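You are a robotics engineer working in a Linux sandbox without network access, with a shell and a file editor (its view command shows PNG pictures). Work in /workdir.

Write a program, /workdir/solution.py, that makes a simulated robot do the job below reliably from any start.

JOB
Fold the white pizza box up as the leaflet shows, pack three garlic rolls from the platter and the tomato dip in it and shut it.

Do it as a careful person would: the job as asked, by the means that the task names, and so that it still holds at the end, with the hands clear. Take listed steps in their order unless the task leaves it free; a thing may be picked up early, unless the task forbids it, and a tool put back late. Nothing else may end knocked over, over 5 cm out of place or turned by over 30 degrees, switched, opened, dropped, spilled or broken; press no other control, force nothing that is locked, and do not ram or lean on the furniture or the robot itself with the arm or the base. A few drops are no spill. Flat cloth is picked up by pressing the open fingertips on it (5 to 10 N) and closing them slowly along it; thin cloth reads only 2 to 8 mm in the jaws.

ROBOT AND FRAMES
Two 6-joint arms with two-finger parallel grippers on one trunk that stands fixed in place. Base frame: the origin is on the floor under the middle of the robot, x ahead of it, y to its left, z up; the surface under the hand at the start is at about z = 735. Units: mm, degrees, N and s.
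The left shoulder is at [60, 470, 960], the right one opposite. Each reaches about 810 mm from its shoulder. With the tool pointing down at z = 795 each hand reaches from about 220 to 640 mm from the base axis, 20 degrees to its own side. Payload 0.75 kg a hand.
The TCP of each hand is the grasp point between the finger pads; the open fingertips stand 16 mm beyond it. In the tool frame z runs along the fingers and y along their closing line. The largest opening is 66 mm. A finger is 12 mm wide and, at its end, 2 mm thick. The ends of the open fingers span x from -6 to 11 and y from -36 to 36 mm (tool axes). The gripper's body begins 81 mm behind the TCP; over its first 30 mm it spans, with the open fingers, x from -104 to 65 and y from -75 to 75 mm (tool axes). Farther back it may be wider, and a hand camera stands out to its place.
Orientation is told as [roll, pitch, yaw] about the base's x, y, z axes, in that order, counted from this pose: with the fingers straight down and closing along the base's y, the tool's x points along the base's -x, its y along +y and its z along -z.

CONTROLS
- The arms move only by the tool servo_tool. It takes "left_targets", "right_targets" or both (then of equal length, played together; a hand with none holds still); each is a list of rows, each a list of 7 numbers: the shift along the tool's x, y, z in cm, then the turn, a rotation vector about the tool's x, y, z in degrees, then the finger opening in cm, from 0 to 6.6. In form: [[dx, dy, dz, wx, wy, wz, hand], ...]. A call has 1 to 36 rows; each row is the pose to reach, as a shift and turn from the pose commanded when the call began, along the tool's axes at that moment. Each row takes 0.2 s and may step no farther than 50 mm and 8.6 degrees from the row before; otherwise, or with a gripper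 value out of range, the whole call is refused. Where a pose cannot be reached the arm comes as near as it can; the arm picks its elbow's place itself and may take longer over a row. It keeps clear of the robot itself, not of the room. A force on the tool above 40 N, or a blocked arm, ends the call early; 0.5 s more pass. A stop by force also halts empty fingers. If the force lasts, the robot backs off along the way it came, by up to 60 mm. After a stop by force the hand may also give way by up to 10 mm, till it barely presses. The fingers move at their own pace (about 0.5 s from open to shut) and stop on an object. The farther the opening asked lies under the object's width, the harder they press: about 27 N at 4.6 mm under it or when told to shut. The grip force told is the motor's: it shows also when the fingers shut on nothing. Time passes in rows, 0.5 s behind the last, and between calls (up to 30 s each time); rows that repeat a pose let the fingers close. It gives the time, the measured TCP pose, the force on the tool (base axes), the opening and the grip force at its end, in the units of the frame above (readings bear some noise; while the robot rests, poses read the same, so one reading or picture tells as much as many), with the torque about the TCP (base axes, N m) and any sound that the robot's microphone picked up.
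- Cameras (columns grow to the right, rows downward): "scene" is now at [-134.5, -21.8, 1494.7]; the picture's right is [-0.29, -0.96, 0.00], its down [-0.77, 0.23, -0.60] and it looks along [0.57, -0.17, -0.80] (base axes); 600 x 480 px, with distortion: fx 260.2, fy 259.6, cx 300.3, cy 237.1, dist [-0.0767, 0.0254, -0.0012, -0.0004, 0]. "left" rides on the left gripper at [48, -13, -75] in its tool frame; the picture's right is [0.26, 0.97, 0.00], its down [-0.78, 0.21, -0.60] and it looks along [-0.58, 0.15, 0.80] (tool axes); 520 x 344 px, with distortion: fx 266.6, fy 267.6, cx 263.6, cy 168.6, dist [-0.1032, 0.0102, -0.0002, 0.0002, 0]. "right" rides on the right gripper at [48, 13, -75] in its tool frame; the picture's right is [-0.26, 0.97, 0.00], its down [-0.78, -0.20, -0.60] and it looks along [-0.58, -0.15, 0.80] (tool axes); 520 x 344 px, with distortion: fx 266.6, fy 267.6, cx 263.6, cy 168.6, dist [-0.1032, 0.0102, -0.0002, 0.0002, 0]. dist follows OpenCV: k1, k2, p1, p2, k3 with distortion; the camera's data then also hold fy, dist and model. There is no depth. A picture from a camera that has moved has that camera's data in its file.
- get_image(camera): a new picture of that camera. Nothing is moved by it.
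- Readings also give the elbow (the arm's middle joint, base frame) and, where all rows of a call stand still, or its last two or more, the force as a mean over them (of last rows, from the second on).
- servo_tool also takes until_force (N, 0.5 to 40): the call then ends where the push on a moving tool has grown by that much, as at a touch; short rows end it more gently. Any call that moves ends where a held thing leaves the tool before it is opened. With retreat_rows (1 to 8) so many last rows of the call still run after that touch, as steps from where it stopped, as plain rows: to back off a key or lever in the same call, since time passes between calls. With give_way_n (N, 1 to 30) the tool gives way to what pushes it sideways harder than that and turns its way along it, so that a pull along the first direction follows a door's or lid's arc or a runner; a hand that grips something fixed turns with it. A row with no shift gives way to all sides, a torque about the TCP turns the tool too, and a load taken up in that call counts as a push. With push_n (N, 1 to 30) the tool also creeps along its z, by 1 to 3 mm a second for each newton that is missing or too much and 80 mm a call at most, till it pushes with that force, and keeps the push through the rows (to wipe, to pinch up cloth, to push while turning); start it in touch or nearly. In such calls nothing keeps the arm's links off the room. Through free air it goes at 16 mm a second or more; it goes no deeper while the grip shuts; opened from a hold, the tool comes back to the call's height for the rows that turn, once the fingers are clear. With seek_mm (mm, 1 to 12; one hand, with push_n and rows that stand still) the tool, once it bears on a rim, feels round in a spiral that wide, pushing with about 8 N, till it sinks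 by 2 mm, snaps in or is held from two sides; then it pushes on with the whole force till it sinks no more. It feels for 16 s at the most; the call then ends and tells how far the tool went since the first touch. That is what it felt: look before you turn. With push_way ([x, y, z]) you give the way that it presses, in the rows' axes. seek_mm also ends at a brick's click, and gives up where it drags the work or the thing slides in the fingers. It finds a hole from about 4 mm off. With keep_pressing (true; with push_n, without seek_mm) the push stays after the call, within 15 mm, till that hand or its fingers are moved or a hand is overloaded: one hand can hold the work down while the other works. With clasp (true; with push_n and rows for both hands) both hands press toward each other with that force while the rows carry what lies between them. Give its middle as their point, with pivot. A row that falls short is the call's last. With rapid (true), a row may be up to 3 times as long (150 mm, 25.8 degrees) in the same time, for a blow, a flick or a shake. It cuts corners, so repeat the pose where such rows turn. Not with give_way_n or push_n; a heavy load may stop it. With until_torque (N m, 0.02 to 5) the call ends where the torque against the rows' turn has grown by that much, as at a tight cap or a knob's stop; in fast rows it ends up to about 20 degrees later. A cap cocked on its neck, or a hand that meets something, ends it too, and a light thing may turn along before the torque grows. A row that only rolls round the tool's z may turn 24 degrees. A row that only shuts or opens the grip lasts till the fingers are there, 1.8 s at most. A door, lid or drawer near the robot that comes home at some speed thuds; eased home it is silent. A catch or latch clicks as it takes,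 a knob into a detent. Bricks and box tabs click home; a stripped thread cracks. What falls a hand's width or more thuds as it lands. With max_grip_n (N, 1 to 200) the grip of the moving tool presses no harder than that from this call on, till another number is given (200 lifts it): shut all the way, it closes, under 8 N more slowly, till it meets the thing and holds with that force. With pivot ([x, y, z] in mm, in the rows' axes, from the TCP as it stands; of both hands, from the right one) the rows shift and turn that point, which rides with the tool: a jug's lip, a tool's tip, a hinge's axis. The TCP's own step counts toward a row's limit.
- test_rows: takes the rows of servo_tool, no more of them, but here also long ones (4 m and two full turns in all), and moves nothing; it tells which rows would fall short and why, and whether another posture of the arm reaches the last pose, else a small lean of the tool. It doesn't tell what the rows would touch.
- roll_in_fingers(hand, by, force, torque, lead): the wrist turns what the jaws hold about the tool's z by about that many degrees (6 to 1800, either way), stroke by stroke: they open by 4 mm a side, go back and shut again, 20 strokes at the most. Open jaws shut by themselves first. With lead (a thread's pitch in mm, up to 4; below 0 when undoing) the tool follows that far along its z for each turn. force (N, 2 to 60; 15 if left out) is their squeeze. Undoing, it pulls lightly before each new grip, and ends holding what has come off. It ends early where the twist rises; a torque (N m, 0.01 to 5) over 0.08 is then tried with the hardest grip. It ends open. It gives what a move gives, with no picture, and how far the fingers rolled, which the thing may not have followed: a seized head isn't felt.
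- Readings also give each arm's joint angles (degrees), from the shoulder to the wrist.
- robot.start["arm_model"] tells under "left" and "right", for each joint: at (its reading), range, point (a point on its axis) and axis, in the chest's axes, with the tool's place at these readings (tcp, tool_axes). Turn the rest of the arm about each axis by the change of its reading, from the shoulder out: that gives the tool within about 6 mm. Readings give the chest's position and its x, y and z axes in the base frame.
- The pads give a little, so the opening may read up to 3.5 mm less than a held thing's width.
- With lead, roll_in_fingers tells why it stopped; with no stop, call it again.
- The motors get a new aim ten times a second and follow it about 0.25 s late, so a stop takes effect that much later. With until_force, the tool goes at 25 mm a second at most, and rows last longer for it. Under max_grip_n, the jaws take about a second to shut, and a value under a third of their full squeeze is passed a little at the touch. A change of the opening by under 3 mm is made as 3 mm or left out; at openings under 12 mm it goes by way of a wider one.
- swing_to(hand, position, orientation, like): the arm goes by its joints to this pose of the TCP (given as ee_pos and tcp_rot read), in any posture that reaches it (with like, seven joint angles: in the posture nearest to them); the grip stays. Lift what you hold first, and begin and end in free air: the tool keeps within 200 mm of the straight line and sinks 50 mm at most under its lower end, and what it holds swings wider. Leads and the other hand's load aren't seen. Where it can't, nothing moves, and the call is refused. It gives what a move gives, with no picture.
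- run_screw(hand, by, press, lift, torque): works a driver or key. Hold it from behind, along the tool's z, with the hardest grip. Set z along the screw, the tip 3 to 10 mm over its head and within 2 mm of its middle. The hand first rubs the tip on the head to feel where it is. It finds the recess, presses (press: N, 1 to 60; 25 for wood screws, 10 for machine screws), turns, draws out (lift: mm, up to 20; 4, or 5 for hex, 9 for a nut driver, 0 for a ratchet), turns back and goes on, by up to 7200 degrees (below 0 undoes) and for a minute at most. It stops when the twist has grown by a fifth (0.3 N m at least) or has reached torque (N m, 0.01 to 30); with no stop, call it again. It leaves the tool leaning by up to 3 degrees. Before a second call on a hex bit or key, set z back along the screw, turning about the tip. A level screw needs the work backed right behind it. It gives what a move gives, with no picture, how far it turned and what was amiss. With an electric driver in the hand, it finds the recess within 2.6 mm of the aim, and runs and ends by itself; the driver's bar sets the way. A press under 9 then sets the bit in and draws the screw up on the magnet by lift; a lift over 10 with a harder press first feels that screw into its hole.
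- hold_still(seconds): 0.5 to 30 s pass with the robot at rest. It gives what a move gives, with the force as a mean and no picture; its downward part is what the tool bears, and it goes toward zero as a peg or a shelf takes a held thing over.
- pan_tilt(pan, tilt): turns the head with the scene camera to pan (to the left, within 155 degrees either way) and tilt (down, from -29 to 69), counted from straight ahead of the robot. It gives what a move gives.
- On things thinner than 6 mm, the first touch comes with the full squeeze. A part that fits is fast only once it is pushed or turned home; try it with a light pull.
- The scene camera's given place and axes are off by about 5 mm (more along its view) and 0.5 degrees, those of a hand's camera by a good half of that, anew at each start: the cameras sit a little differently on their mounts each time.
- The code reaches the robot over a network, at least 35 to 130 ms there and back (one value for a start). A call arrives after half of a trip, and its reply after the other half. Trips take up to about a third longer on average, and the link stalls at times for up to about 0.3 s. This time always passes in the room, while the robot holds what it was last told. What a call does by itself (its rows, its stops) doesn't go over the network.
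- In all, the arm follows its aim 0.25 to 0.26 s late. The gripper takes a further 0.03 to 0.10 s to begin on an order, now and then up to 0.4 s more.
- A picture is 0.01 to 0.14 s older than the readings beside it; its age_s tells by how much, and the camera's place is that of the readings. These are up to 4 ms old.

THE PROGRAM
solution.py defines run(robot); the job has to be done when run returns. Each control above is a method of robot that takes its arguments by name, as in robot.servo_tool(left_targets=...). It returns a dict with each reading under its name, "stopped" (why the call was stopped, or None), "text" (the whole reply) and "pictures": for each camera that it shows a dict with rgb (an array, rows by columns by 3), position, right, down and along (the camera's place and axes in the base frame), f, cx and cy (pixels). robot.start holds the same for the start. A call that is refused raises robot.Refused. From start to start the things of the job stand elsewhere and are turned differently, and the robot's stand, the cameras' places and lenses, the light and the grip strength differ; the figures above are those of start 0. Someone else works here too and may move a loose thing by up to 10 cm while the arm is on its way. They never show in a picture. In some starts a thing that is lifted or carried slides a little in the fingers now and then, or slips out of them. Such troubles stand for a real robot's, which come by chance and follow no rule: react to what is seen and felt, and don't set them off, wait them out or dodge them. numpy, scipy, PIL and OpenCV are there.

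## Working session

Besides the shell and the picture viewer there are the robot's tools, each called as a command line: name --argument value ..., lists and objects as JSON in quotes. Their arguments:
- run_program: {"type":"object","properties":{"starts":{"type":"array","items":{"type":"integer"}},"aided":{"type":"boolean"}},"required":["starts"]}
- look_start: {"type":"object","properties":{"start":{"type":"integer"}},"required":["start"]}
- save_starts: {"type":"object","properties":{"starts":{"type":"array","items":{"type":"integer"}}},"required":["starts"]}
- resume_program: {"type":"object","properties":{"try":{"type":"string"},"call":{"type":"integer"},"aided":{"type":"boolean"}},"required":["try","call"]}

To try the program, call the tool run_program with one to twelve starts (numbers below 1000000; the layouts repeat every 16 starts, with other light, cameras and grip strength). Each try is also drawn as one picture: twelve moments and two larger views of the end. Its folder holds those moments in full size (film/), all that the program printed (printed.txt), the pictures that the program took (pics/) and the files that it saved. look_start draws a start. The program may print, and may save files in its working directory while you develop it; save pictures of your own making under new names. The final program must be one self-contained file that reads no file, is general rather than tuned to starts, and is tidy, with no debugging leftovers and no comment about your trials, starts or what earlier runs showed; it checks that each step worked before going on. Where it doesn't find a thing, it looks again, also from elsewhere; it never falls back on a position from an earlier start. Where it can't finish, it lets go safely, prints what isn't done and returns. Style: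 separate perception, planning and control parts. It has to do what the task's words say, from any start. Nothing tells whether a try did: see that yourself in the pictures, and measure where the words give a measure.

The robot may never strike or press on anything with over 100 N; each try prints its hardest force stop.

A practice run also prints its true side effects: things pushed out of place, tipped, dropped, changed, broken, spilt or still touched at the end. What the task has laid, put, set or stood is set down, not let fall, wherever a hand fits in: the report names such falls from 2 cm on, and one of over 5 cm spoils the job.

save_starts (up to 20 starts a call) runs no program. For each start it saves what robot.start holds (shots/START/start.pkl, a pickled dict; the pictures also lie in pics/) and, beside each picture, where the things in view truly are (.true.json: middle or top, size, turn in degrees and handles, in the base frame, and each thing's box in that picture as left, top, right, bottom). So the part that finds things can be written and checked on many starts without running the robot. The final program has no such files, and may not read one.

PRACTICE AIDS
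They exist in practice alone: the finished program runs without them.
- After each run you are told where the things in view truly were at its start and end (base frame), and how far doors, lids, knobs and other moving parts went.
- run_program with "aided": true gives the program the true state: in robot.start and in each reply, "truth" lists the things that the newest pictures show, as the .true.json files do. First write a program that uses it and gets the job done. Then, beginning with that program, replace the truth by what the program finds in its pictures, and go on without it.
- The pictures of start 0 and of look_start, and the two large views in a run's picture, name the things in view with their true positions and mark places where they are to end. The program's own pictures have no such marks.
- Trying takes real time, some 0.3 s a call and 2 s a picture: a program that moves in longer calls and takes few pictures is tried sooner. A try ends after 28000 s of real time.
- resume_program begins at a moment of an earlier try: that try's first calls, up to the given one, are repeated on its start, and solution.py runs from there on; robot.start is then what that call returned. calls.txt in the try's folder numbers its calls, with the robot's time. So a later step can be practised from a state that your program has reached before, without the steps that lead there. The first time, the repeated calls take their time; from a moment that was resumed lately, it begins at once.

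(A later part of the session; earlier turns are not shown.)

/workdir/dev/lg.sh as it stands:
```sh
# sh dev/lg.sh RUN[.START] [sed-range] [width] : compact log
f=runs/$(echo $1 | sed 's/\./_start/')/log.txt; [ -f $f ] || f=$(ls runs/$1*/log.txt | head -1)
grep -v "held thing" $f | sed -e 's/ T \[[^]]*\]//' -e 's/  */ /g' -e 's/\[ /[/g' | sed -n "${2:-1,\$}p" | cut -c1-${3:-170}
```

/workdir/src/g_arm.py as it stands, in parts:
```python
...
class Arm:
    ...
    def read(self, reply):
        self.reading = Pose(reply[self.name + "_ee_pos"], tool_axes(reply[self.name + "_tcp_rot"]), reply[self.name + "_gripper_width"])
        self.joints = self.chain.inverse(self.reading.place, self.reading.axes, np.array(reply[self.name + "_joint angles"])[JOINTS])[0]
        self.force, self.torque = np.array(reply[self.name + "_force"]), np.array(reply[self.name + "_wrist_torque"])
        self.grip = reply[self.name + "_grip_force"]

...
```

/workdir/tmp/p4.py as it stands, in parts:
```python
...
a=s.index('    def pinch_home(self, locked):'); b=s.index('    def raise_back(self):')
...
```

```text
truly, at the start (base frame, mm): white pizza box middle [467.0, 313.0, 736.0], turned 179.0 degrees; garlic roll middle [483.0, -247.0, 760.0], turned 83.0 degrees; white pizza box inside top [467.0, 312.0, 738.0], turned 179.0 degrees; garlic roll middle [563.0, -243.0, 760.0], turned 43.0 degrees; garlic roll middle [643.0, -238.0, 760.0], turned 3.0 degrees; tomato dip middle [403.0, -251.0, 760.0], turned 93.0 degrees; white pizza box right lid wing middle [365.0, 101.0, 736.0], turned to 0.0 degrees (shut 90.0, open 0.0); white pizza box right back ear middle [357.0, 208.0, 736.0], turned to 0.0 degrees (shut 90.0, open 0.0); white pizza box lid middle [462.0, 102.0, 736.0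], turned to 0.0 degrees (shut 90.0, open 0.0); white pizza box lid flap middle [460.0, 4.0, 736.0], turned to 0.0 degrees (shut 90.0, open 0.0); white pizza box back wall middle [465.0, 205.0, 736.0], turned to -0.0 degrees (shut 90.0, open 0.0); white pizza box right side middle [359.0, 316.0, 736.0], turned to -0.0 degrees (shut 90.0, open 0.0); white pizza box left lid wing middle [560.0, 97.0, 736.0], turned to 0.0 degrees (shut 90.0, open 0.0)
truly, at the end (base frame, mm): white pizza box middle [384.0, 205.0, 736.0], turned 180.0 degrees; white pizza box wall top middle [384.0, 284.0, 789.0], turned to 93.2 degrees (shut 90.0, open 0.0); white pizza box right lid wing middle [310.0, 202.0, 768.0], turned to 99.8 degrees (shut 90.0, open 0.0); white pizza box right side middle [302.0, 206.0, 763.0], turned to 89.7 degrees (shut 90.0, open 0.0); white pizza box lid middle [384.0, 198.0, 788.0], turned to 93.3 degrees (shut 90.0, open 0.0); white pizza box lid flap middle [384.0, 275.0, 765.0], turned to 86.5 degrees (shut 90.0, open 0.0); white pizza box inner wall middle [384.0, 280.0, 763.0], turned to 86.0 degrees (shut 90.0, open 0.0); white pizza box front wall middle [384.0, 287.0, 763.0], turned to 89.5 degrees (shut 90.0, open 0.0); white pizza box back wall middle [383.0, 123.0, 763.0], turned to 87.7 degrees (shut 90.0, open 0.0); white pizza box left side middle [466.0, 205.0, 763.0], turned to 89.7 degrees (shut 90.0, open 0.0); platter middle [523.0, -245.0, 741.0], turned 93.0 degrees
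truly, parts that move: white pizza box right lid wing turns from 90 (shut) to 0 (open) degrees: 0 at the start, 0 to 172 on the way, 99.8 at the end; white pizza box right back ear turns from 90 (shut) to 0 (open) degrees: 0 at the start, -78.9 to 161 on the way, 89.5 at the end; white pizza box lid turns from 90 (shut) to 0 (open) degrees: 0 at the start, -0.5 to 93.3 on the way, 93.3 at the end; white pizza box lid flap turns from 90 (shut) to 0 (open) degrees: 0 at the start, 0 to 112.1 on the way, 86.5 at the end; white pizza box back wall turns from 90 (shut) to 0 (open) degrees: -0 at the start, -1.9 to 90.5 on the way, 87.7 at the end; white pizza box right side turns from 90 (shut) to 0 (open) degrees: -0 at the start, -0 to 161.9 on the way, 89.7 at the end; white pizza box left lid wing turns from 90 (shut) to 0 (open) degrees: 0 at the start, 0 to 172 on the way, 98.3 at the end; white pizza box wall top turns from 90 (shut) to 0 (open) degrees: -0 at the start, -0 to 97.4 on the way, 93.2 at the end
The box is folded, packed and shut.

start 103: the program ran to its end; ended at 1115 s after 590 calls; force stops 3, the hardest at 41 N; side effects: none; picture: runs/052_start103/film.png
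truly, at the start (base frame, mm): white pizza box middle [381.0, 132.0, 736.0], turned -147.0 degrees; garlic roll middle [330.0, -322.0, 760.0], turned -156.0 degrees; white pizza box inside top [382.0, 131.0, 738.0], turned -147.0 degrees; garlic roll middle [477.0, -258.0, 760.0], turned -76.0 degrees; garlic roll middle [403.0, -290.0, 760.0], turned -116.0 degrees; tomato dip middle [550.0, -226.0, 760.0], turned -66.0 degrees; platter middle [440.0, -274.0, 741.0], turned -66.0 degrees; white pizza box right side middle [291.0, 73.0, 736.0], turned to -0.0 degrees (shut 90.0, open 0.0); white pizza box right back ear middle [350.0, -17.0, 736.0], turned to 0.0 degrees (shut 90.0, open 0.0); white pizza box right front ear middle [232.0, 163.0, 736.0], turned to -0.0 degrees (shut 90.0, open 0.0); white pizza box back wall middle [441.0, 42.0, 736.0], turned to -0.0 degrees (shut 90.0, open 0.0); white pizza box front wall middle [322.0, 223.0, 736.0], turned to -0.0 degrees (shut 90.0, open 0.0); white pizza box wall top middle [305.0, 248.0, 736.0], turned to -0.0 degrees (shut 90.0, open 0.0); white pizza box right lid wing middle [418.0, -101.0, 736.0], turned to 0.0 degrees (shut 90.0, open 0.0); white pizza box inner wall middle [289.0, 272.0, 736.0], turned to -0.0 degrees (shut 90.0, open 0.0); white pizza box left side middle [472.0, 192.0, 736.0], turned to -0.0 degrees (shut 90.0, open 0.0)
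truly, at the end (base frame, mm): white pizza box middle [384.0, 209.0, 736.0], turned -180.0 degrees; white pizza box wall top middle [384.0, 287.0, 789.0], turned to 94.2 degrees (shut 90.0, open 0.0); white pizza box right lid wing middle [311.0, 204.0, 766.0], turned to 99.9 degrees (shut 90.0, open 0.0); white pizza box right side middle [302.0, 209.0, 763.0], turned to 89.7 degrees (shut 90.0, open 0.0); white pizza box lid middle [384.0, 202.0, 786.0], turned to 94.7 degrees (shut 90.0, open 0.0); white pizza box inner wall middle [384.0, 283.0, 763.0], turned to 85.0 degrees (shut 90.0, open 0.0); white pizza box front wall middle [384.0, 291.0, 763.0], turned to 89.5 degrees (shut 90.0, open 0.0); white pizza box lid flap middle [384.0, 279.0, 761.0], turned to 85.1 degrees (shut 90.0, open 0.0); white pizza box back wall middle [384.0, 126.0, 763.0], turned to 87.8 degrees (shut 90.0, open 0.0); white pizza box left side middle [466.0, 209.0, 763.0], turned to 89.7 degrees (shut 90.0, open 0.0); platter middle [440.0, -274.0, 741.0], turned -66.0 degrees
truly, parts that move: white pizza box right side turns from 90 (shut) to 0 (open) degrees: -0 at the start, -0 to 160.7 on the way, 89.7 at the end; white pizza box right back ear turns from 90 (shut) to 0 (open) degrees: 0 at the start, -71.4 to 161 on the way, 89.5 at the end; white pizza box right front ear turns from 90 (shut) to 0 (open) degrees: -0 at the start, -77.2 to 160.3 on the way, 89.6 at the end; white pizza box back wall turns from 90 (shut) to 0 (open) degrees: -0 at the start, -5.6 to 90.5 on the way, 87.8 at the end; white pizza box front wall turns from 90 (shut) to 0 (open) degrees: -0 at the start, -0.1 to 90.5 on the way, 89.5 at the end; white pizza box wall top turns from 90 (shut)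 to 0 (open) degrees: -0 at the start, -0.2 to 97.3 on the way, 94.2 at the end; white pizza box right lid wing turns from 90 (shut) to 0 (open) degrees: 0 at the start, 0 to 172 on the way, 99.9 at the end; white pizza box inner wall turns from 90 (shut) to 0 (open) degrees: -0 at the start, -0 to 109.5 on the way, 85 at the end
The box is folded, packed and shut.

start 104: the program ran to its end; ended at 1095 s after 574 calls; force stops 0; side effects: none; picture: runs/052_start104/film.png
truly, at the start (base frame, mm): white pizza box middle [354.0, 118.0, 736.0], turned -152.0 degrees; garlic roll middle [572.0, -283.0, 760.0], turned 12.0 degrees; white pizza box inside top [355.0, 117.0, 738.0], turned -152.0 degrees; garlic roll middle [494.0, -300.0, 760.0], turned 52.0 degrees; garlic roll middle [415.0, -317.0, 760.0], turned 92.0 degrees; tomato dip middle [337.0, -334.0, 760.0], turned 102.0 degrees; white pizza box back wall middle [405.0, 22.0, 736.0], turned to -0.0 degrees (shut 90.0, open 0.0); white pizza box right back ear middle [309.0, -27.0, 736.0], turned to 0.0 degrees (shut 90.0, open 0.0); platter middle [455.0, -309.0, 741.0], turned 102.0 degrees; white pizza box right side middle [258.0, 68.0, 736.0], turned to -0.0 degrees (shut 90.0, open 0.0); white pizza box lid middle [453.0, -69.0, 736.0], turned to 0.0 degrees (shut 90.0, open 0.0); white pizza box right lid wing middle [368.0, -117.0, 736.0], turned to 0.0 degrees (shut 90.0, open 0.0); white pizza box left back ear middle [500.0, 73.0, 736.0], turned to 0.0 degrees (shut 90.0, open 0.0); white pizza box left side middle [450.0, 169.0, 736.0], turned to -0.0 degrees (shut 90.0, open 0.0); white pizza box left lid wing middle [540.0, -26.0, 736.0], turned to 0.0 degrees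 (shut 90.0, open 0.0); white pizza box front wall middle [304.0, 214.0, 736.0], turned to -0.0 degrees (shut 90.0, open 0.0)
truly, at the end (base frame, mm): white pizza box middle [383.0, 201.0, 737.0], turned 179.0 degrees; white pizza box wall top middle [385.0, 279.0, 789.0], turned to 94.9 degrees (shut 90.0, open 0.0); white pizza box right lid wing middle [310.0, 198.0, 769.0], turned to 99.6 degrees (shut 90.0, open 0.0); white pizza box lid middle [383.0, 194.0, 789.0], turned to 92.6 degrees (shut 90.0, open 0.0); white pizza box right side middle [302.0, 202.0, 763.0], turned to 89.8 degrees (shut 90.0, open 0.0); white pizza box lid flap middle [385.0, 271.0, 767.0], turned to 87.1 degrees (shut 90.0, open 0.0); white pizza box inner wall middle [385.0, 275.0, 763.0], turned to 84.3 degrees (shut 90.0, open 0.0); white pizza box front wall middle [385.0, 283.0, 763.0], turned to 89.5 degrees (shut 90.0, open 0.0); white pizza box back wall middle [382.0, 118.0, 763.0], turned to 87.7 degrees (shut 90.0, open 0.0); white pizza box left side middle [465.0, 199.0, 763.0], turned to 89.9 degrees (shut 90.0, open 0.0); platter middle [456.0, -308.0, 741.0], turned 102.0 degrees
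truly, parts that move: white pizza box back wall turns from 90 (shut) to 0 (open) degrees: -0 at the start, -1.9 to 90.5 on the way, 87.7 at the end; white pizza box right back ear turns from 90 (shut) to 0 (open) degrees: 0 at the start, -78.9 to 161.8 on the way, 89.5 at the end; white pizza box right side turns from 90 (shut) to 0 (open) degrees: -0 at the start, -0 to 161.8 on the way, 89.8 at the end; white pizza box lid turns from 90 (shut) to 0 (open) degrees: 0 at the start, -1.5 to 92.6 on the way, 92.6 at the end; white pizza box right lid wing turns from 90 (shut) to 0 (open) degrees: 0 at the start, 0 to 172 on the way, 99.6 at the end; white pizza box left back ear turns from 90 (shut) to 0 (open) degrees: 0 at the start, -78.8 to 160 on the way, 89.5 at the end; white pizza box left side turns from 90 (shut) to 0 (open) degrees: -0 at the start, -0 to 161.3 on the way, 89.9 at the end; white pizza box left lid wing turns from 90 (shut) to 0 (open) degrees: 0 at the start, 0 to 172 on the way, 99.1 at the end
The box is folded, packed and shut.

start 105: the program ran to its end; ended at 610 s after 340 calls; force stops 6, the hardest at 55 N; side effects: none; picture: runs/052_start105/film.png
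truly, at the start (base frame, mm): white pizza box middle [423.0, 272.0, 736.0], turned -169.0 degrees; garlic roll middle [513.0, -250.0, 760.0], turned -149.0 degrees; white pizza box inside top [423.0, 270.0, 738.0], turned -169.0 degrees; garlic roll middle [434.0, -237.0, 760.0], turned 171.0 degrees; garlic roll middle [592.0, -263.0, 760.0], turned -109.0 degrees; tomato dip middle [671.0, -275.0, 760.0], turned -99.0 degrees; white pizza box right lid wing middle [367.0, 43.0, 736.0], turned to 0.0 degrees (shut 90.0, open 0.0); white pizza box right back ear middle [336.0, 146.0, 736.0], turned to 0.0 degrees (shut 90.0, open 0.0); white pizza box lid middle [462.0, 64.0, 736.0], turned to 0.0 degrees (shut 90.0, open 0.0); white pizza box back wall middle [443.0, 166.0, 736.0], turned to -0.0 degrees (shut 90.0, open 0.0); white pizza box lid flap middle [480.0, -32.0, 736.0], turned to 0.0 degrees (shut 90.0, open 0.0); white pizza box right side middle [316.0, 252.0, 736.0], turned to -0.0 degrees (shut 90.0, open 0.0); white pizza box left lid wing middle [558.0, 79.0, 736.0], turned to 0.0 degrees (shut 90.0, open 0.0); white pizza box left back ear middle [549.0, 186.0, 736.0], turned to 0.0 degrees (shut 90.0, open 0.0); platter middle [552.0, -256.0, 741.0], turned -99.0 degrees; white pizza box left side middle [529.0, 292.0, 736.0], turned to -0.0 degrees (shut 90.0, open 0.0)
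truly, at the end (base frame, mm): white pizza box middle [414.0, 187.0, 737.0], turned -176.0 degrees; garlic roll middle [513.0, -250.0, 760.0], turned -149.0 degrees; white pizza box inside top [415.0, 186.0, 738.0], turned -176.0 degrees; garlic roll middle [434.0, -237.0, 760.0], turned 171.0 degrees; tomato dip middle [671.0, -275.0, 760.0], turned -99.0 degrees; white pizza box inner wall middle [408.0, 282.0, 800.0], turned to 66.2 degrees (shut 90.0, open 0.0); white pizza box wall top middle [406.0, 303.0, 781.0], turned to 25.9 degrees (shut 90.0, open 0.0); white pizza box right front ear middle [357.0, 262.0, 762.0], turned to 88.5 degrees (shut 90.0, open 0.0); white pizza box front wall middle [407.0, 285.0, 757.0], turned to 51.1 degrees (shut 90.0, open 0.0); white pizza box left back ear middle [472.0, 112.0, 763.0], turned to 87.7 degrees (shut 90.0, open 0.0); white pizza box right back ear middle [369.0, 103.0, 762.0], turned to 85.9 degrees (shut 90.0, open 0.0); white pizza box left front ear middle [461.0, 270.0, 763.0], turned to 87.7 degrees (shut 90.0, open 0.0); white pizza box right side middle [334.0, 181.0, 763.0], turned to 91.5 degrees (shut 90.0, open 0.0); white pizza box left side middle [496.0, 193.0, 763.0], turned to 90.3 degrees (shut 90.0, open 0.0); white pizza box back wall middle [422.0, 79.0, 737.0], turned to -0.0 degrees (shut 90.0, open 0.0); white pizza box lid middle [429.0, -23.0, 736.0], turned to 0.0 degrees (shut 90.0, open 0.0)
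truly, parts that move: white pizza box right lid wing turns from 90 (shut) to 0 (open) degrees: 0 at the start, 0 to 0.9 on the way, 0.8 at the end; white pizza box right back ear turns from 90 (shut) to 0 (open) degrees: 0 at the start, -78.9 to 161 on the way, 85.9 at the end; white pizza box lid turns from 90 (shut) to 0 (open) degrees: 0 at the start, -0.2 to 0.7 on the way, 0 at the end; white pizza box back wall turns from 90 (shut) to 0 (open) degrees: -0 at the start, -0.7 to 11.1 on the way, -0 at the end; white pizza box lid flap turns from 90 (shut) to 0 (open) degrees: 0 at the start, 0 to 0.3 on the way, 0.3 at the end; white pizza box right side turns from 90 (shut) to 0 (open) degrees: -0 at the start, -0 to 161.7 on the way, 91.5 at the end; white pizza box left lid wing turns from 90 (shut) to 0 (open) degrees: 0 at the start, 0 to 0.1 on the way, 0.1 at the end; white pizza box left back ear turns from 90 (shut) to 0 (open) degrees: 0 at the start, -78.9 to 161.3 on the way, 87.7 at the end
Stopped: the tabs of the inner wall did not click in. Not done: fold the front wall and lock the inner wall; crease the wings and the flap; raise the back wall and the lid; pack the rolls and the dip; shut the lid.

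start 106: the program ran to its end; ended at 1082 s after 562 calls; force stops 0; side effects: none; picture: runs/052_start106/film.png
truly, at the start (base frame, mm): white pizza box middle [342.0, 153.0, 736.0], turned -148.0 degrees; garlic roll middle [376.0, -377.0, 760.0], turned -8.0 degrees; white pizza box inside top [343.0, 152.0, 738.0], turned -148.0 degrees; garlic roll middle [430.0, -437.0, 760.0], turned -48.0 degrees; garlic roll middle [323.0, -317.0, 760.0], turned 32.0 degrees; tomato dip middle [270.0, -258.0, 760.0], turned 42.0 degrees; white pizza box right back ear middle [307.0, 5.0, 736.0], turned to 0.0 degrees (shut 90.0, open 0.0); white pizza box right lid wing middle [372.0, -81.0, 736.0], turned to 0.0 degrees (shut 90.0, open 0.0); white pizza box right side middle [250.0, 96.0, 736.0], turned to -0.0 degrees (shut 90.0, open 0.0); white pizza box back wall middle [399.0, 61.0, 736.0], turned to -0.0 degrees (shut 90.0, open 0.0); white pizza box lid middle [453.0, -27.0, 736.0], turned to 0.0 degrees (shut 90.0, open 0.0); platter middle [350.0, -347.0, 741.0], turned 42.0 degrees; white pizza box right front ear middle [194.0, 188.0, 736.0], turned to -0.0 degrees (shut 90.0, open 0.0); white pizza box lid flap middle [504.0, -111.0, 736.0], turned to 0.0 degrees (shut 90.0, open 0.0); white pizza box left back ear middle [490.0, 118.0, 736.0], turned to 0.0 degrees (shut 90.0, open 0.0); white pizza box left lid wing middle [538.0, 21.0, 736.0], turned to 0.0 degrees (shut 90.0, open 0.0)
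truly, at the end (base frame, mm): white pizza box middle [387.0, 200.0, 736.0], turned 180.0 degrees; white pizza box wall top middle [387.0, 278.0, 789.0], turned to 93.3 degrees (shut 90.0, open 0.0); white pizza box right lid wing middle [314.0, 196.0, 768.0], turned to 99.8 degrees (shut 90.0, open 0.0); white pizza box right side middle [305.0, 200.0, 763.0], turned to 89.8 degrees (shut 90.0, open 0.0); white pizza box lid middle [387.0, 193.0, 788.0], turned to 93.5 degrees (shut 90.0, open 0.0); white pizza box lid flap middle [387.0, 270.0, 764.0], turned to 86.2 degrees (shut 90.0, open 0.0); white pizza box inner wall middle [387.0, 274.0, 763.0], turned to 85.9 degrees (shut 90.0, open 0.0); white pizza box front wall middle [387.0, 282.0, 763.0], turned to 89.5 degrees (shut 90.0, open 0.0); white pizza box back wall middle [387.0, 117.0, 763.0], turned to 87.7 degrees (shut 90.0, open 0.0); white pizza box left side middle [469.0, 200.0, 763.0], turned to 89.7 degrees (shut 90.0, open 0.0); platter middle [350.0, -347.0, 741.0], turned 42.0 degrees; pizza box leaflet middle [709.0, 95.0, 868.0], turned -85.0 degrees; small wash basket middle [645.0, 500.0, 785.0], turned -86.0 degrees; blue t-shirt middle [635.0, 522.0, 783.0], its own corners (two of the hem, then the upper outer ends) [[541.0, 507.0, 742.0], [645.0, 542.0, 741.0], [565.0, 386.0, 751.0], [562.0, 577.0, 740.0]], the middle of its top edge [749.0, 497.0, 743.0], 12% lying open
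truly, parts that move: white pizza box right back ear turns from 90 (shut) to 0 (open) degrees: 0 at the start, -78.9 to 162.9 on the way, 89.5 at the end; white pizza box right lid wing turns from 90 (shut) to 0 (open) degrees: 0 at the start, 0 to 172 on the way, 99.8 at the end; white pizza box right side turns from 90 (shut) to 0 (open) degrees: -0 at the start, -0 to 161.8 on the way, 89.8 at the end; white pizza box back wall turns from 90 (shut) to 0 (open) degrees: -0 at the start, -2 to 90.5 on the way, 87.7 at the end; white pizza box lid turns from 90 (shut) to 0 (open) degrees: 0 at the start, -0.6 to 93.5 on the way, 93.5 at the end; white pizza box right front ear turns from 90 (shut) to 0 (open) degrees: -0 at the start, -78.9 to 160.2 on the way, 90.1 at the end; white pizza box lid flap turns from 90 (shut) to 0 (open) degrees: 0 at the start, 0 to 110.4 on the way, 86.2 at the end; white pizza box left back ear turns from 90 (shut) to 0 (open) degrees: 0 at the start, -78.9 to 160.1 on the way, 89.5 at the end
The box is folded, packed and shut.

start 107: the program ran to its end; ended at 1009 s after 544 calls; force stops 0; side effects: none; picture: runs/052_start107/film.png
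truly, at the start (base frame, mm): white pizza box middle [448.0, 200.0, 736.0], turned -179.0 degrees; garlic roll middle [572.0, -366.0, 760.0], turned -126.0 degrees; white pizza box inside top [448.0, 199.0, 738.0], turned -179.0 degrees; garlic roll middle [649.0, -346.0, 760.0], turned -86.0 degrees; garlic roll middle [494.0, -385.0, 760.0], turned -166.0 degrees; tomato dip middle [727.0, -327.0, 760.0], turned -76.0 degrees; white pizza box right back ear middle [341.0, 92.0, 736.0], turned to 0.0 degrees (shut 90.0, open 0.0); white pizza box right lid wing middle [353.0, -15.0, 736.0], turned to 0.0 degrees (shut 90.0, open 0.0); white pizza box back wall middle [449.0, 92.0, 736.0], turned to -0.0 degrees (shut 90.0, open 0.0); white pizza box lid middle [450.0, -11.0, 736.0], turned to 0.0 degrees (shut 90.0, open 0.0); white pizza box right side middle [340.0, 199.0, 736.0], turned to -0.0 degrees (shut 90.0, open 0.0); white pizza box lid flap middle [451.0, -109.0, 736.0], turned to 0.0 degrees (shut 90.0, open 0.0); white pizza box left back ear middle [557.0, 94.0, 736.0], turned to 0.0 degrees (shut 90.0, open 0.0); white pizza box left lid wing middle [548.0, -13.0, 736.0], turned to 0.0 degrees (shut 90.0, open 0.0); white pizza box right front ear middle [339.0, 307.0, 736.0], turned to -0.0 degrees (shut 90.0, open 0.0); white pizza box left side middle [557.0, 201.0, 736.0], turned to -0.0 degrees (shut 90.0, open 0.0)
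truly, at the end (base frame, mm): white pizza box middle [387.0, 205.0, 736.0], turned 180.0 degrees; white pizza box wall top middle [387.0, 283.0, 789.0], turned to 93.6 degrees (shut 90.0, open 0.0); white pizza box right lid wing middle [313.0, 201.0, 769.0], turned to 100.1 degrees (shut 90.0, open 0.0); white pizza box lid middle [387.0, 198.0, 789.0], turned to 92.6 degrees (shut 90.0, open 0.0); white pizza box right side middle [305.0, 205.0, 763.0], turned to 89.7 degrees (shut 90.0, open 0.0); white pizza box lid flap middle [387.0, 275.0, 767.0], turned to 87.1 degrees (shut 90.0, open 0.0); white pizza box inner wall middle [387.0, 280.0, 763.0], turned to 85.6 degrees (shut 90.0, open 0.0); white pizza box front wall middle [387.0, 287.0, 763.0], turned to 89.5 degrees (shut 90.0, open 0.0); white pizza box back wall middle [386.0, 122.0, 763.0], turned to 87.7 degrees (shut 90.0, open 0.0); white pizza box left side middle [468.0, 205.0, 763.0], turned to 89.7 degrees (shut 90.0, open 0.0); platter middle [610.0, -356.0, 741.0], turned -76.0 degrees
truly, parts that move: white pizza box right back ear turns from 90 (shut) to 0 (open) degrees: 0 at the start, -78.9 to 161.5 on the way, 89.5 at the end; white pizza box right lid wing turns from 90 (shut) to 0 (open) degrees: 0 at the start, 0 to 172 on the way, 100.1 at the end; white pizza box back wall turns from 90 (shut) to 0 (open) degrees: -0 at the start, -6.6 to 90.5 on the way, 87.7 at the end; white pizza box lid turns from 90 (shut) to 0 (open) degrees: 0 at the start, -0.4 to 92.6 on the way, 92.6 at the end; white pizza box right side turns from 90 (shut) to 0 (open) degrees: -0 at the start, -0 to 161.7 on the way, 89.7 at the end; white pizza box lid flap turns from 90 (shut) to 0 (open) degrees: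 0 at the start, 0 to 111.3 on the way, 87.1 at the end; white pizza box left back ear turns from 90 (shut) to 0 (open) degrees: 0 at the start, -78.9 to 160.9 on the way, 89.5 at the end; white pizza box left lid wing turns from 90 (shut) to 0 (open) degrees: 0 at the start, 0 to 172 on the way, 99.9 at the end
The box is folded, packed and shut.
```

```bash
cd /workdir && cp solution.py old/solution_052.py && ls runs/052_start97 runs/052_start97/film && sed -n 225,348p runs/052_start97/calls.txt | cut -c1-200
```

```text
runs/052_start97:
calls.txt
film
film.png
pics
printed.txt
solution.py

runs/052_start97/film:
00_0s.png
01_24s.png
02_58s.png
03_81s.png
04_105s.png
05_147s.png
06_185s.png
07_258s.png
08_321s.png
09_403s.png
10_558s.png
11_609s.png
225 413.6 s get_image
226 417.8 s servo_tool
227 419.4 s servo_tool
228 419.5 s get_image
229 423.3 s servo_tool
230 425.1 s servo_tool
231 426.3 s servo_tool
232 426.4 s get_image
233 429.6 s servo_tool
234 430.6 s servo_tool
235 431.9 s servo_tool
236 433.1 s servo_tool
237 434.5 s servo_tool
238 435.8 s servo_tool
239 437.2 s servo_tool
240 438.6 s servo_tool
241 440.1 s servo_tool
242 441.6 s servo_tool
243 442.8 s servo_tool
244 443.7 s servo_tool
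245 444.7 s servo_tool
246 445.8 s servo_tool
247 446.9 s servo_tool
248 449.7 s servo_tool
249 450.8 s servo_tool
250 453.2 s servo_tool
251 453.3 s get_image
252 462.0 s servo_tool
253 462.8 s servo_tool
254 463.6 s servo_tool
255 464.6 s servo_tool
256 465.8 s servo_tool
257 466.9 s servo_tool
258 468.1 s servo_tool
259 469.4 s servo_tool
260 470.6 s servo_tool
261 471.9 s servo_tool
262 472.6 s servo_tool
263 473.4 s servo_tool
264 474.6 s servo_tool
265 475.9 s servo_tool
266 477.3 s servo_tool
267 478.6 s servo_tool
268 480.5 s servo_tool
269 481.9 s servo_tool
270 483.2 s servo_tool
271 484.8 s servo_tool
272 486.3 s servo_tool
273 487.9 s servo_tool
274 489.5 s servo_tool
275 491.0 s servo_tool
276 492.2 s servo_tool
277 494.0 s servo_tool
278 497.1 s servo_tool
279 498.7 s servo_tool
280 499.5 s servo_tool
281 501.2 s servo_tool
282 504.0 s servo_tool
283 504.1 s get_image
284 510.0 s servo_tool
285 510.7 s servo_tool
286 511.5 s servo_tool
287 512.4 s servo_tool
288 513.6 s servo_tool
289 514.6 s servo_tool
290 517.0 s servo_tool
291 518.0 s servo_tool
292 519.2 s servo_tool
293 520.3 s servo_tool
294 522.1 s servo_tool
295 523.8 s servo_tool
296 523.9 s get_image
297 529.7 s servo_tool
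298 530.6 s servo_tool
299 531.5 s servo_tool
300 532.5 s servo_tool
301 533.4 s servo_tool
302 535.4 s servo_tool
303 536.3 s servo_tool
304 537.5 s servo_tool
305 539.3 s servo_tool
306 541.2 s servo_tool
307 541.3 s get_image
308 547.1 s servo_tool
309 548.0 s servo_tool
310 548.8 s servo_tool
311 549.8 s servo_tool
312 550.9 s servo_tool
313 552.9 s servo_tool
314 553.9 s servo_tool
315 555.4 s servo_tool
316 556.6 s servo_tool
317 558.3 s servo_tool
318 560.1 s servo_tool
319 560.1 s get_image
320 566.0 s servo_tool
321 566.9 s servo_tool
322 567.7 s servo_tool
323 568.7 s servo_tool
324 569.6 s servo_tool
325 570.6 s servo_tool
326 573.3 s servo_tool
327 574.5 s servo_tool
328 575.6 s servo_tool
329 576.6 s servo_tool
330 577.8 s servo_tool
331 579.5 s servo_tool
332 581.3 s servo_tool
333 581.3 s get_image
334 587.1 s servo_tool
335 588.1 s servo_tool
336 589.1 s servo_tool
337 590.0 s servo_tool
338 591.5 s servo_tool
339 594.0 s servo_tool
340 595.0 s servo_tool
341 596.1 s servo_tool
342 597.9 s servo_tool
343 599.6 s servo_tool
344 599.7 s get_image
345 603.9 s servo_tool
346 605.3 s servo_tool
347 606.6 s servo_tool
348 609.0 s servo_tool
```

```bash
cd /workdir && ls runs/052_start97/pics | grep png | tail -22 | tr '\n' ' '; echo; ls runs/052_start105/pics | grep png | tail -22 | tr '\n' ' '; grep get_image runs/052_start97/calls.txt | tail -14 | tr '\n' ';'; echo;  grep get_image runs/052_start105/calls.txt | tail -14 | tr '\n' ';'; python3 - <<'EOF'
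import glob,cv2,numpy as np
ims=[]
for s in (97,105):
    fs=sorted(glob.glob(f'/workdir/runs/052_start{s}/pics/*_left.png'))[-10:-4]
    for f in fs:
        im=cv2.imread(f); im=(255*(im/255)**.8).astype(np.uint8); cv2.putText(im,f'{s} '+f.split('/')[-1],(3,14),0,.5,(0,255,255)); ims.append(im)
cv2.imwrite('/workdir/tmp/a.jpg',np.vstack([np.hstack(ims[i:i+3]) for i in range(0,12,3)]))
EOF
```

```text
141_left.png 152_left.png 155_left.png 160_left.png 183_left.png 185_left.png 195_left.png 208_left.png 214_left.png 228_left.png 240_left.png 255_left.png 267_left.png 270_left.png 275_left.png 295_left.png 329_left.png 342_left.png 354_left.png 367_left.png 381_left.png 393_left.png 
155_left.png 157_left.png 170_left.png 182_left.png 189_left.png 202_left.png 215_left.png 229_left.png 241_left.png 245_left.png 249_left.png 252_left.png 256_left.png 260_left.png 264_left.png 284_left.png 319_left.png 333_left.png 346_left.png 358_left.png 371_left.png 382_left.png 178 299.0 s get_image;190 327.0 s get_image;201 355.2 s get_image;214 385.3 s get_image;225 413.6 s get_image;228 419.5 s get_image;232 426.4 s get_image;251 453.3 s get_image;283 504.1 s get_image;296 523.9 s get_image;307 541.3 s get_image;319 560.1 s get_image;333 581.3 s get_image;344 599.7 s get_image;
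203 391.3 s get_image;206 397.2 s get_image;210 404.2 s get_image;213 407.5 s get_image;217 413.7 s get_image;220 416.9 s get_image;224 422.3 s get_image;243 449.7 s get_image;276 506.7 s get_image;289 526.6 s get_image;301 545.4 s get_image;313 563.8 s get_image;325 582.4 s get_image;336 600.2 s get_image;
```

View /workdir/tmp/a.jpg

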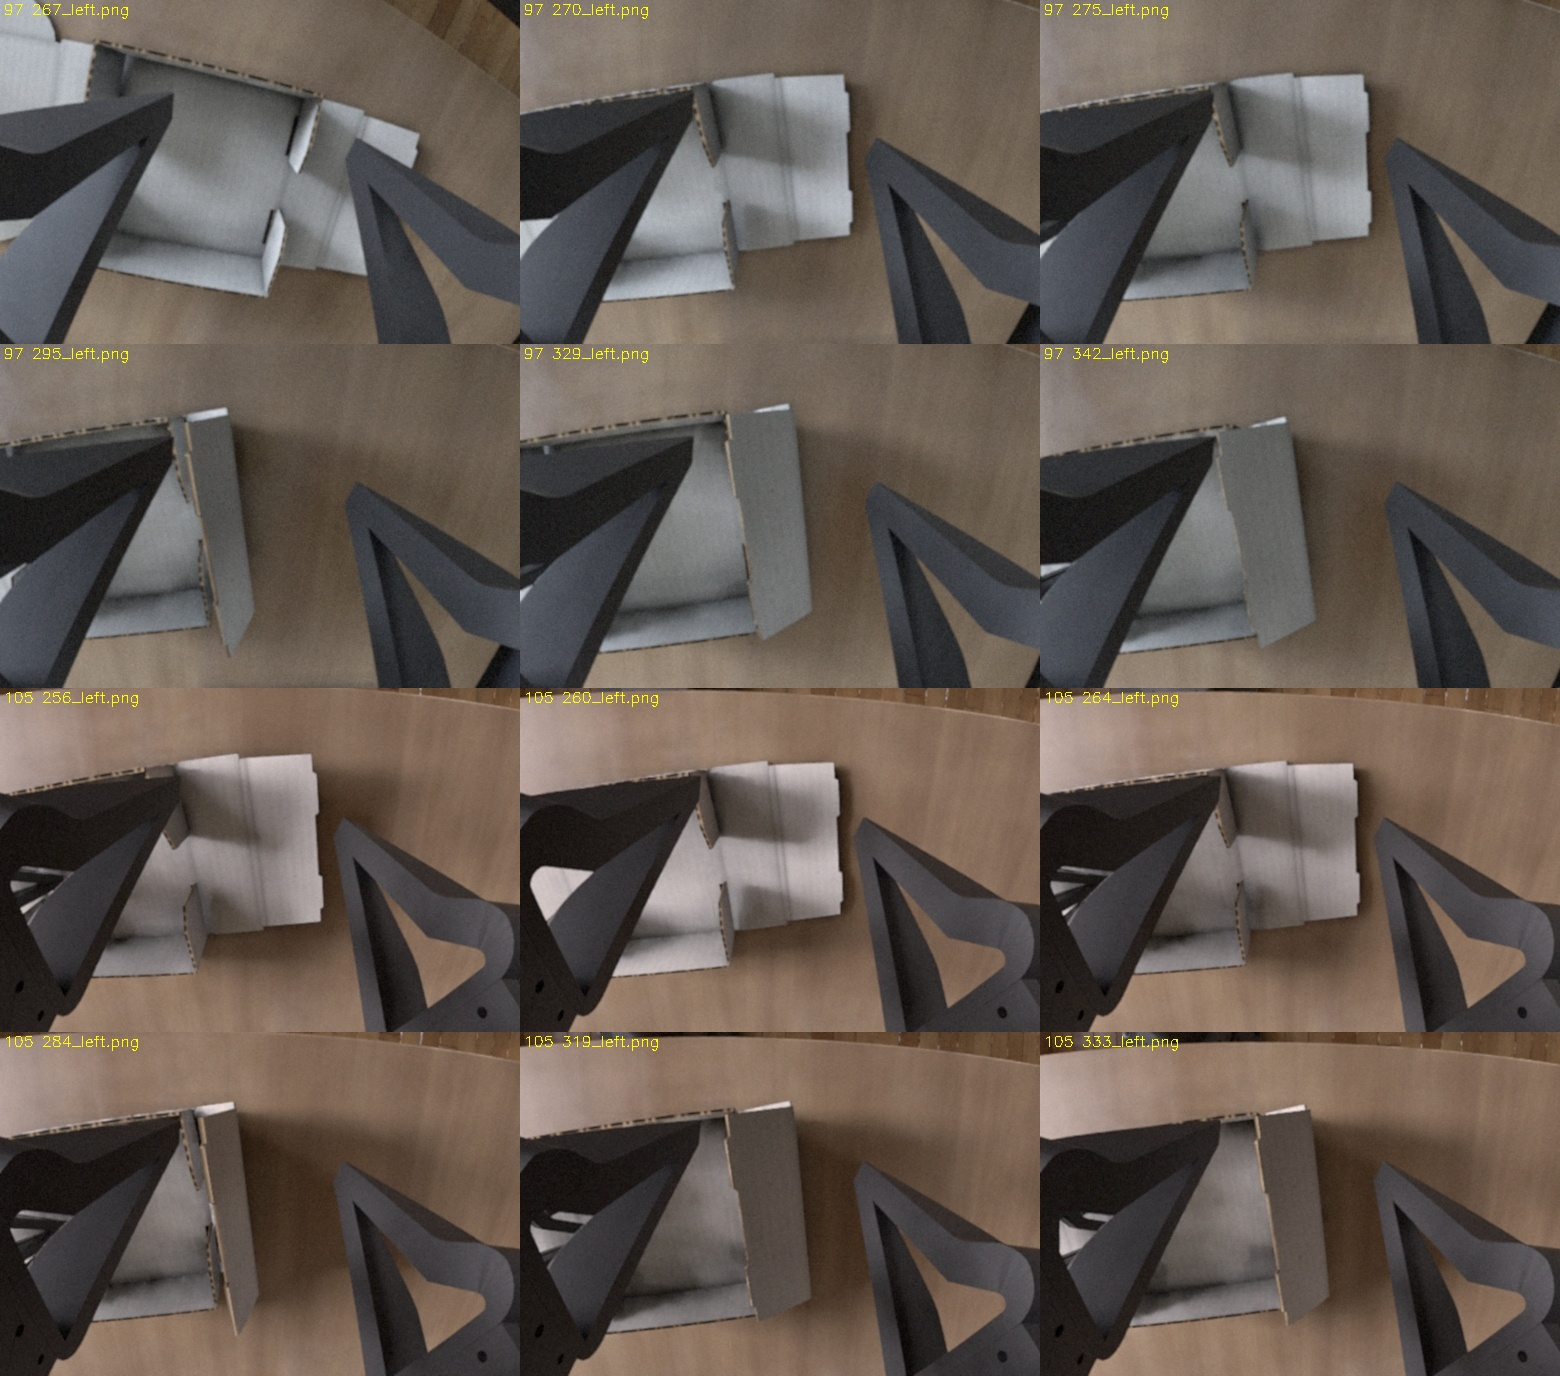

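```bash
cd /workdir && for r in 047.48 047.51 047.53 047.54 047.55 047.56 047.58 047.61 047.63 047.79 045.34 045.35 045.36 045.37 045.39 045.41 045.42 045.43 045.44 045.46 045.45 045.47 049.49 050.57; do f=$(ls -d runs/$(echo $r | sed 's/\./_start/'))/log.txt; echo -n "$r: "; python3 - $f <<'EOF'
import sys,re
L=open(sys.argv[1]).read().split('## 4')[1].split('## 5')[0].split('\n')
out=[]; last=None
for l in L:
    if ' scoop ' in l:
        g=lambda k:(re.search(r' %s[=~](-?\d+)'%k,l.split('|')[1]) or [0,'0'])[1]
        out.append('%s/%s/%s'%(g('F'),g('T'),g('I')))
    elif out and 'inspect' in l:
        g=lambda k:(re.search(r' %s[=~](-?\d+)'%k,l.split('|')[1]) or [0,'0'])[1]
        out.append('-> %s/%s/%s'%(g('F'),g('T'),g('I'))); break
print(' '.join(out))
EOF
done; sh dev/lg.sh 047.53 | sed -n '/^## 4/,/^## 5/p' | head -24 | cut -c1-150
```

```text
047.48: 0/0/11 7/4/16 15/8/22 26/8/23 43/8/22 58/7/22 73/7/21 86/7/21 90/12/27 90/28/33 90/52/33 90/83/30 90/97/29 -> 50/48/15
047.51: 0/0/14 7/3/19 14/8/26 22/10/30 38/10/30 53/9/28 70/7/25 85/7/24 90/11/30 90/27/38 90/54/38 90/85/36 89/97/32 -> 50/49/18
047.53: 0/0/12 7/4/17 16/7/22 26/10/25 43/9/25 59/8/22 76/7/20 90/6/20 90/16/32 90/39/32 90/58/32 90/78/37 90/93/35 -> 50/46/17
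047.54: 0/0/14 6/3/18 14/7/24 24/9/28 40/9/28 57/7/24 72/7/24 87/6/22 90/12/31 90/30/36 90/53/36 90/84/34 90/96/32 -> 50/48/17
047.55: 0/0/12 6/3/17 13/8/23 25/10/26 39/10/26 56/8/23 72/7/21 87/6/21 90/13/29 90/31/33 90/56/33 89/91/31 90/98/32 -> 50/49/16
047.56: 0/0/13 7/3/18 15/7/23 24/10/28 40/10/28 57/8/25 74/7/22 88/6/22 90/14/32 90/34/35 90/58/35 90/89/31 90/98/31 -> 50/49/16
047.58: 0/0/12 7/3/17 16/7/23 26/9/26 42/9/25 58/8/24 74/7/22 88/7/22 90/13/30 90/30/35 90/55/35 90/80/33 90/96/31 -> 50/47/16
047.61: 0/0/12 7/4/17 15/8/23 28/9/24 43/9/24 58/8/22 73/7/22 87/7/20 90/12/28 90/28/33 90/47/34 89/74/34 89/89/33 -> 50/44/16
047.63: 0/0/13 6/3/18 14/7/24 23/9/27 39/9/27 56/8/25 72/7/23 87/6/22 90/12/30 90/32/35 90/58/35 90/91/31 90/97/31 -> 50/49/16
047.79: 0/0/13 8/4/19 18/7/23 28/9/26 43/9/26 59/7/23 74/7/23 87/7/23 90/12/31 90/25/36 90/47/36 90/74/36 90/87/34 -> 50/42/17
045.34: 0/0/16 7/4/22 16/7/27 27/10/32 42/10/32 59/8/28 74/7/27 88/7/26 90/13/37 90/29/43 90/50/43 90/77/43 90/91/38 -> 50/44/21
045.35: 0/0/12 7/4/17 15/8/23 23/11/27 38/11/27 55/8/24 71/8/22 85/7/21 90/11/27 90/28/34 90/54/34 90/74/40 90/77/51 -> 50/40/23
045.36: 0/0/14 6/3/19 15/7/25 23/10/30 38/10/29 55/8/26 71/7/25 85/7/24 90/11/30 90/27/37 90/51/37 90/83/34 89/96/33 -> 50/48/18
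045.37: 0/0/10 8/4/16 16/8/21 29/8/21 45/8/21 61/6/19 76/6/19 90/6/19 90/20/30 90/41/31 90/65/31 90/82/38 90/94/35 -> 50/46/18
045.39: 0/0/12 7/4/18 14/8/24 22/11/30 39/11/28 55/9/26 72/7/23 85/7/22 90/11/28 90/23/35 90/44/36 87/78/34 87/92/33 -> 48/45/17
045.41: 0/0/11 7/4/16 17/7/20 28/8/22 43/8/22 58/8/21 74/7/20 87/7/20 90/14/28 90/36/31 90/57/31 90/86/29 90/97/29 -> 50/48/14
045.42: 0/0/13 6/3/18 13/7/24 23/10/30 38/10/30 55/9/27 72/7/23 87/6/21 90/13/32 90/36/36 90/59/36 90/90/34 90/98/30 -> 50/49/17
045.43: 0/0/14 6/3/19 14/7/24 24/10/29 38/9/28 56/8/25 72/7/24 85/6/23 90/12/31 90/33/36 90/60/36 90/91/35 90/98/31 -> 50/49/17
045.44: 0/0/12 7/4/17 16/7/22 26/9/24 42/8/24 58/7/22 74/7/21 88/7/21 90/14/30 90/36/32 90/61/32 90/91/29 90/97/31 -> 50/49/15
045.46: 0/0/11 7/4/16 15/8/22 27/8/23 42/8/23 57/8/22 72/7/21 87/6/20 90/12/27 90/29/32 90/53/32 90/82/30 90/97/29 -> 50/48/15
045.45: 0/0/12 7/3/17 15/7/22 26/8/24 42/8/24 57/8/23 72/7/22 87/7/21 90/12/29 90/32/34 90/55/34 90/85/31 90/97/31 -> 50/48/16
045.47: 0/0/12 7/4/18 14/8/24 24/10/27 40/10/27 56/9/26 73/7/22 87/7/22 90/12/29 90/31/35 90/52/35 90/82/33 90/96/32 -> 50/48/16
049.49: 0/0/7 8/4/11 16/8/16 30/8/15 46/8/15 62/7/14 78/6/13 90/7/14 90/20/22 90/42/22 90/65/22 90/81/34 90/93/33 -> 50/46/16
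050.57: 0/0/8 8/4/12 18/7/16 30/7/16 44/7/16 60/7/15 76/6/14 90/6/14 90/17/22 90/41/23 90/66/22 90/94/20 90/98/26 -> 50/50/10
## 4 fold the front wall and lock the inner wall n=197 t=395
199 396s inspect fit 120 0.93 d(4,-2,0) | (400,186,9) I=11 Sf~86 Eff=89 Sn=92 Efn=88
 SHORT 202 ['press_down:1245', 'fold_front:1595', 'do_steps:1949'] right an: row 2 (row 2: joint 2 at its end (1 is at the shoulder); short by 9.0 mm 
202 403s hold tip [6 -51 5] F [6 5 26] g 0/16 | (400,187,9) I=11 Sf=86 Eff=89 Sn=92 Efn=88
207 410s scoop fit 116 0.92 d(4,-3,0) | (400,187,9) I=12 Sf=86 Eff=89 Sn=92 Efn=88
208 411s scoop tip [3 152 49] F [2 0 -3] g 66/0 | (400,187,9) F=7 T=4 I=17 Sf=86 Eff=89 Sn=92 Efn=88
209 412s scoop tip [4 142 68] F [4 1 -3] g 66/0 | (400,187,9) F=16 T=7 I=22 Sf=86 Eff=89 Sn=92 Efn=88
210 414s scoop tip [5 130 82] F [0 3 -1] g 66/0 | (400,187,9) F=26 T=10 I=25 Sf=86 Eff=89 Sn=92 Efn=88
211 415s scoop tip [6 111 95] F [-1 3 -1] g 66/0 | (400,187,9) F=43 T=9 I=25 Sf=86 Eff=89 Sn=92 Efn=88
212 417s scoop tip [6 92 104] F [0 2 -2] g 66/0 | (400,186,9) F=59 T=8 I=22 Sf=86 Eff=89 Sn=92 Efn=89
213 418s scoop tip [7 67 109] F [-1 2 -1] g 66/0 | (400,186,9) F=76 T=7 I=20 Sf=86 Eff=89 Sn=92 Efn=89
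214 420s scoop tip [9 46 105] F [-4 2 2] g 66/0 | (400,186,9) F=90 T=6 I=20 Sf=86 Eff=90 Sn=92 Efn=90
215 421s scoop tip [9 36 99] F [-3 5 6] g 66/0 | (400,186,9) F=90 T=16 I=32 Sf=86 Eff=90 Sn=92 Efn=90
216 422s scoop tip [9 28 89] F [-3 4 6] g 66/0 | (400,186,9) F=90 T=39 I=32 Sf=86 Eff=92 Sn=92 Efn=90
217 423s scoop tip [9 25 79] F [-3 2 6] g 66/0 | (400,186,9) F=90 T=58 I=32 Sf=86 Eff=93 Sn=92 Efn=90
218 424s scoop tip [11 22 66] F [-1 1 5] g 66/0 | (400,186,9) F=90 T=78 I=37 Sf=88 Eff=94 Sn=91 Efn=90
219 426s scoop tip [11 23 58] F [-3 1 5] g 66/0 | (400,186,9) F=90 T=93 I=35 Sf=90 Eff=93 Sn=91 Efn=90
223 432s inspect fit 145 0.76 d(3,-2,0) | (400,186,9) F=50 T=46 I=17 Sf=90 Eff=89 Sn=91 Efn=88
226 441s roll tip [5 125 68] F [-2 2 1] g 57/0 | (400,186,9) F=50 T=46 I=17 Sf=90 Eff=89 Sn=91 Efn=88
227 442s roll tip [3 100 62] F [-1 2 2] g 57/0 | (400,186,9) F=61 T=58 I=19 Sf=90 Eff=89 Sn=91 Efn=89
228 444s roll tip [3 82 56] F [-1 2 2] g 57/0 | (400,186,9) F=74 T=63 I=20 Sf=90 Eff=89 Sn=91 Efn=89
229 445s roll tip [4 65 51] F [-2 3 2] g 50/0 | (400,186,9) F=85 T=68 I=22 Sf=90 Eff=89 Sn=91 Efn=89
230 446s roll tip [5 58 45] F [-2 2 3] g 50/0 | (400,186,9) F=90 T=75 I=24 Sf=90 Eff=90 Sn=91 Efn=90
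231 448s roll tip [7 56 39] F [-2 1 2] g 50/0 | (400,186,9) F=90 T=83 I=27 Sf=90 Eff=90 Sn=91 Efn=90
```

save_starts --starts '[97,105,49,57]'

```text
shots/97: start.pkl, pics/000_scene.true.json, pics/000_right.true.json, pics/000_left.true.json
shots/105: start.pkl, pics/000_scene.true.json, pics/000_right.true.json, pics/000_left.true.json
shots/49: start.pkl, pics/000_scene.true.json, pics/000_right.true.json, pics/000_left.true.json
shots/57: start.pkl, pics/000_scene.true.json, pics/000_right.true.json, pics/000_left.true.json
```

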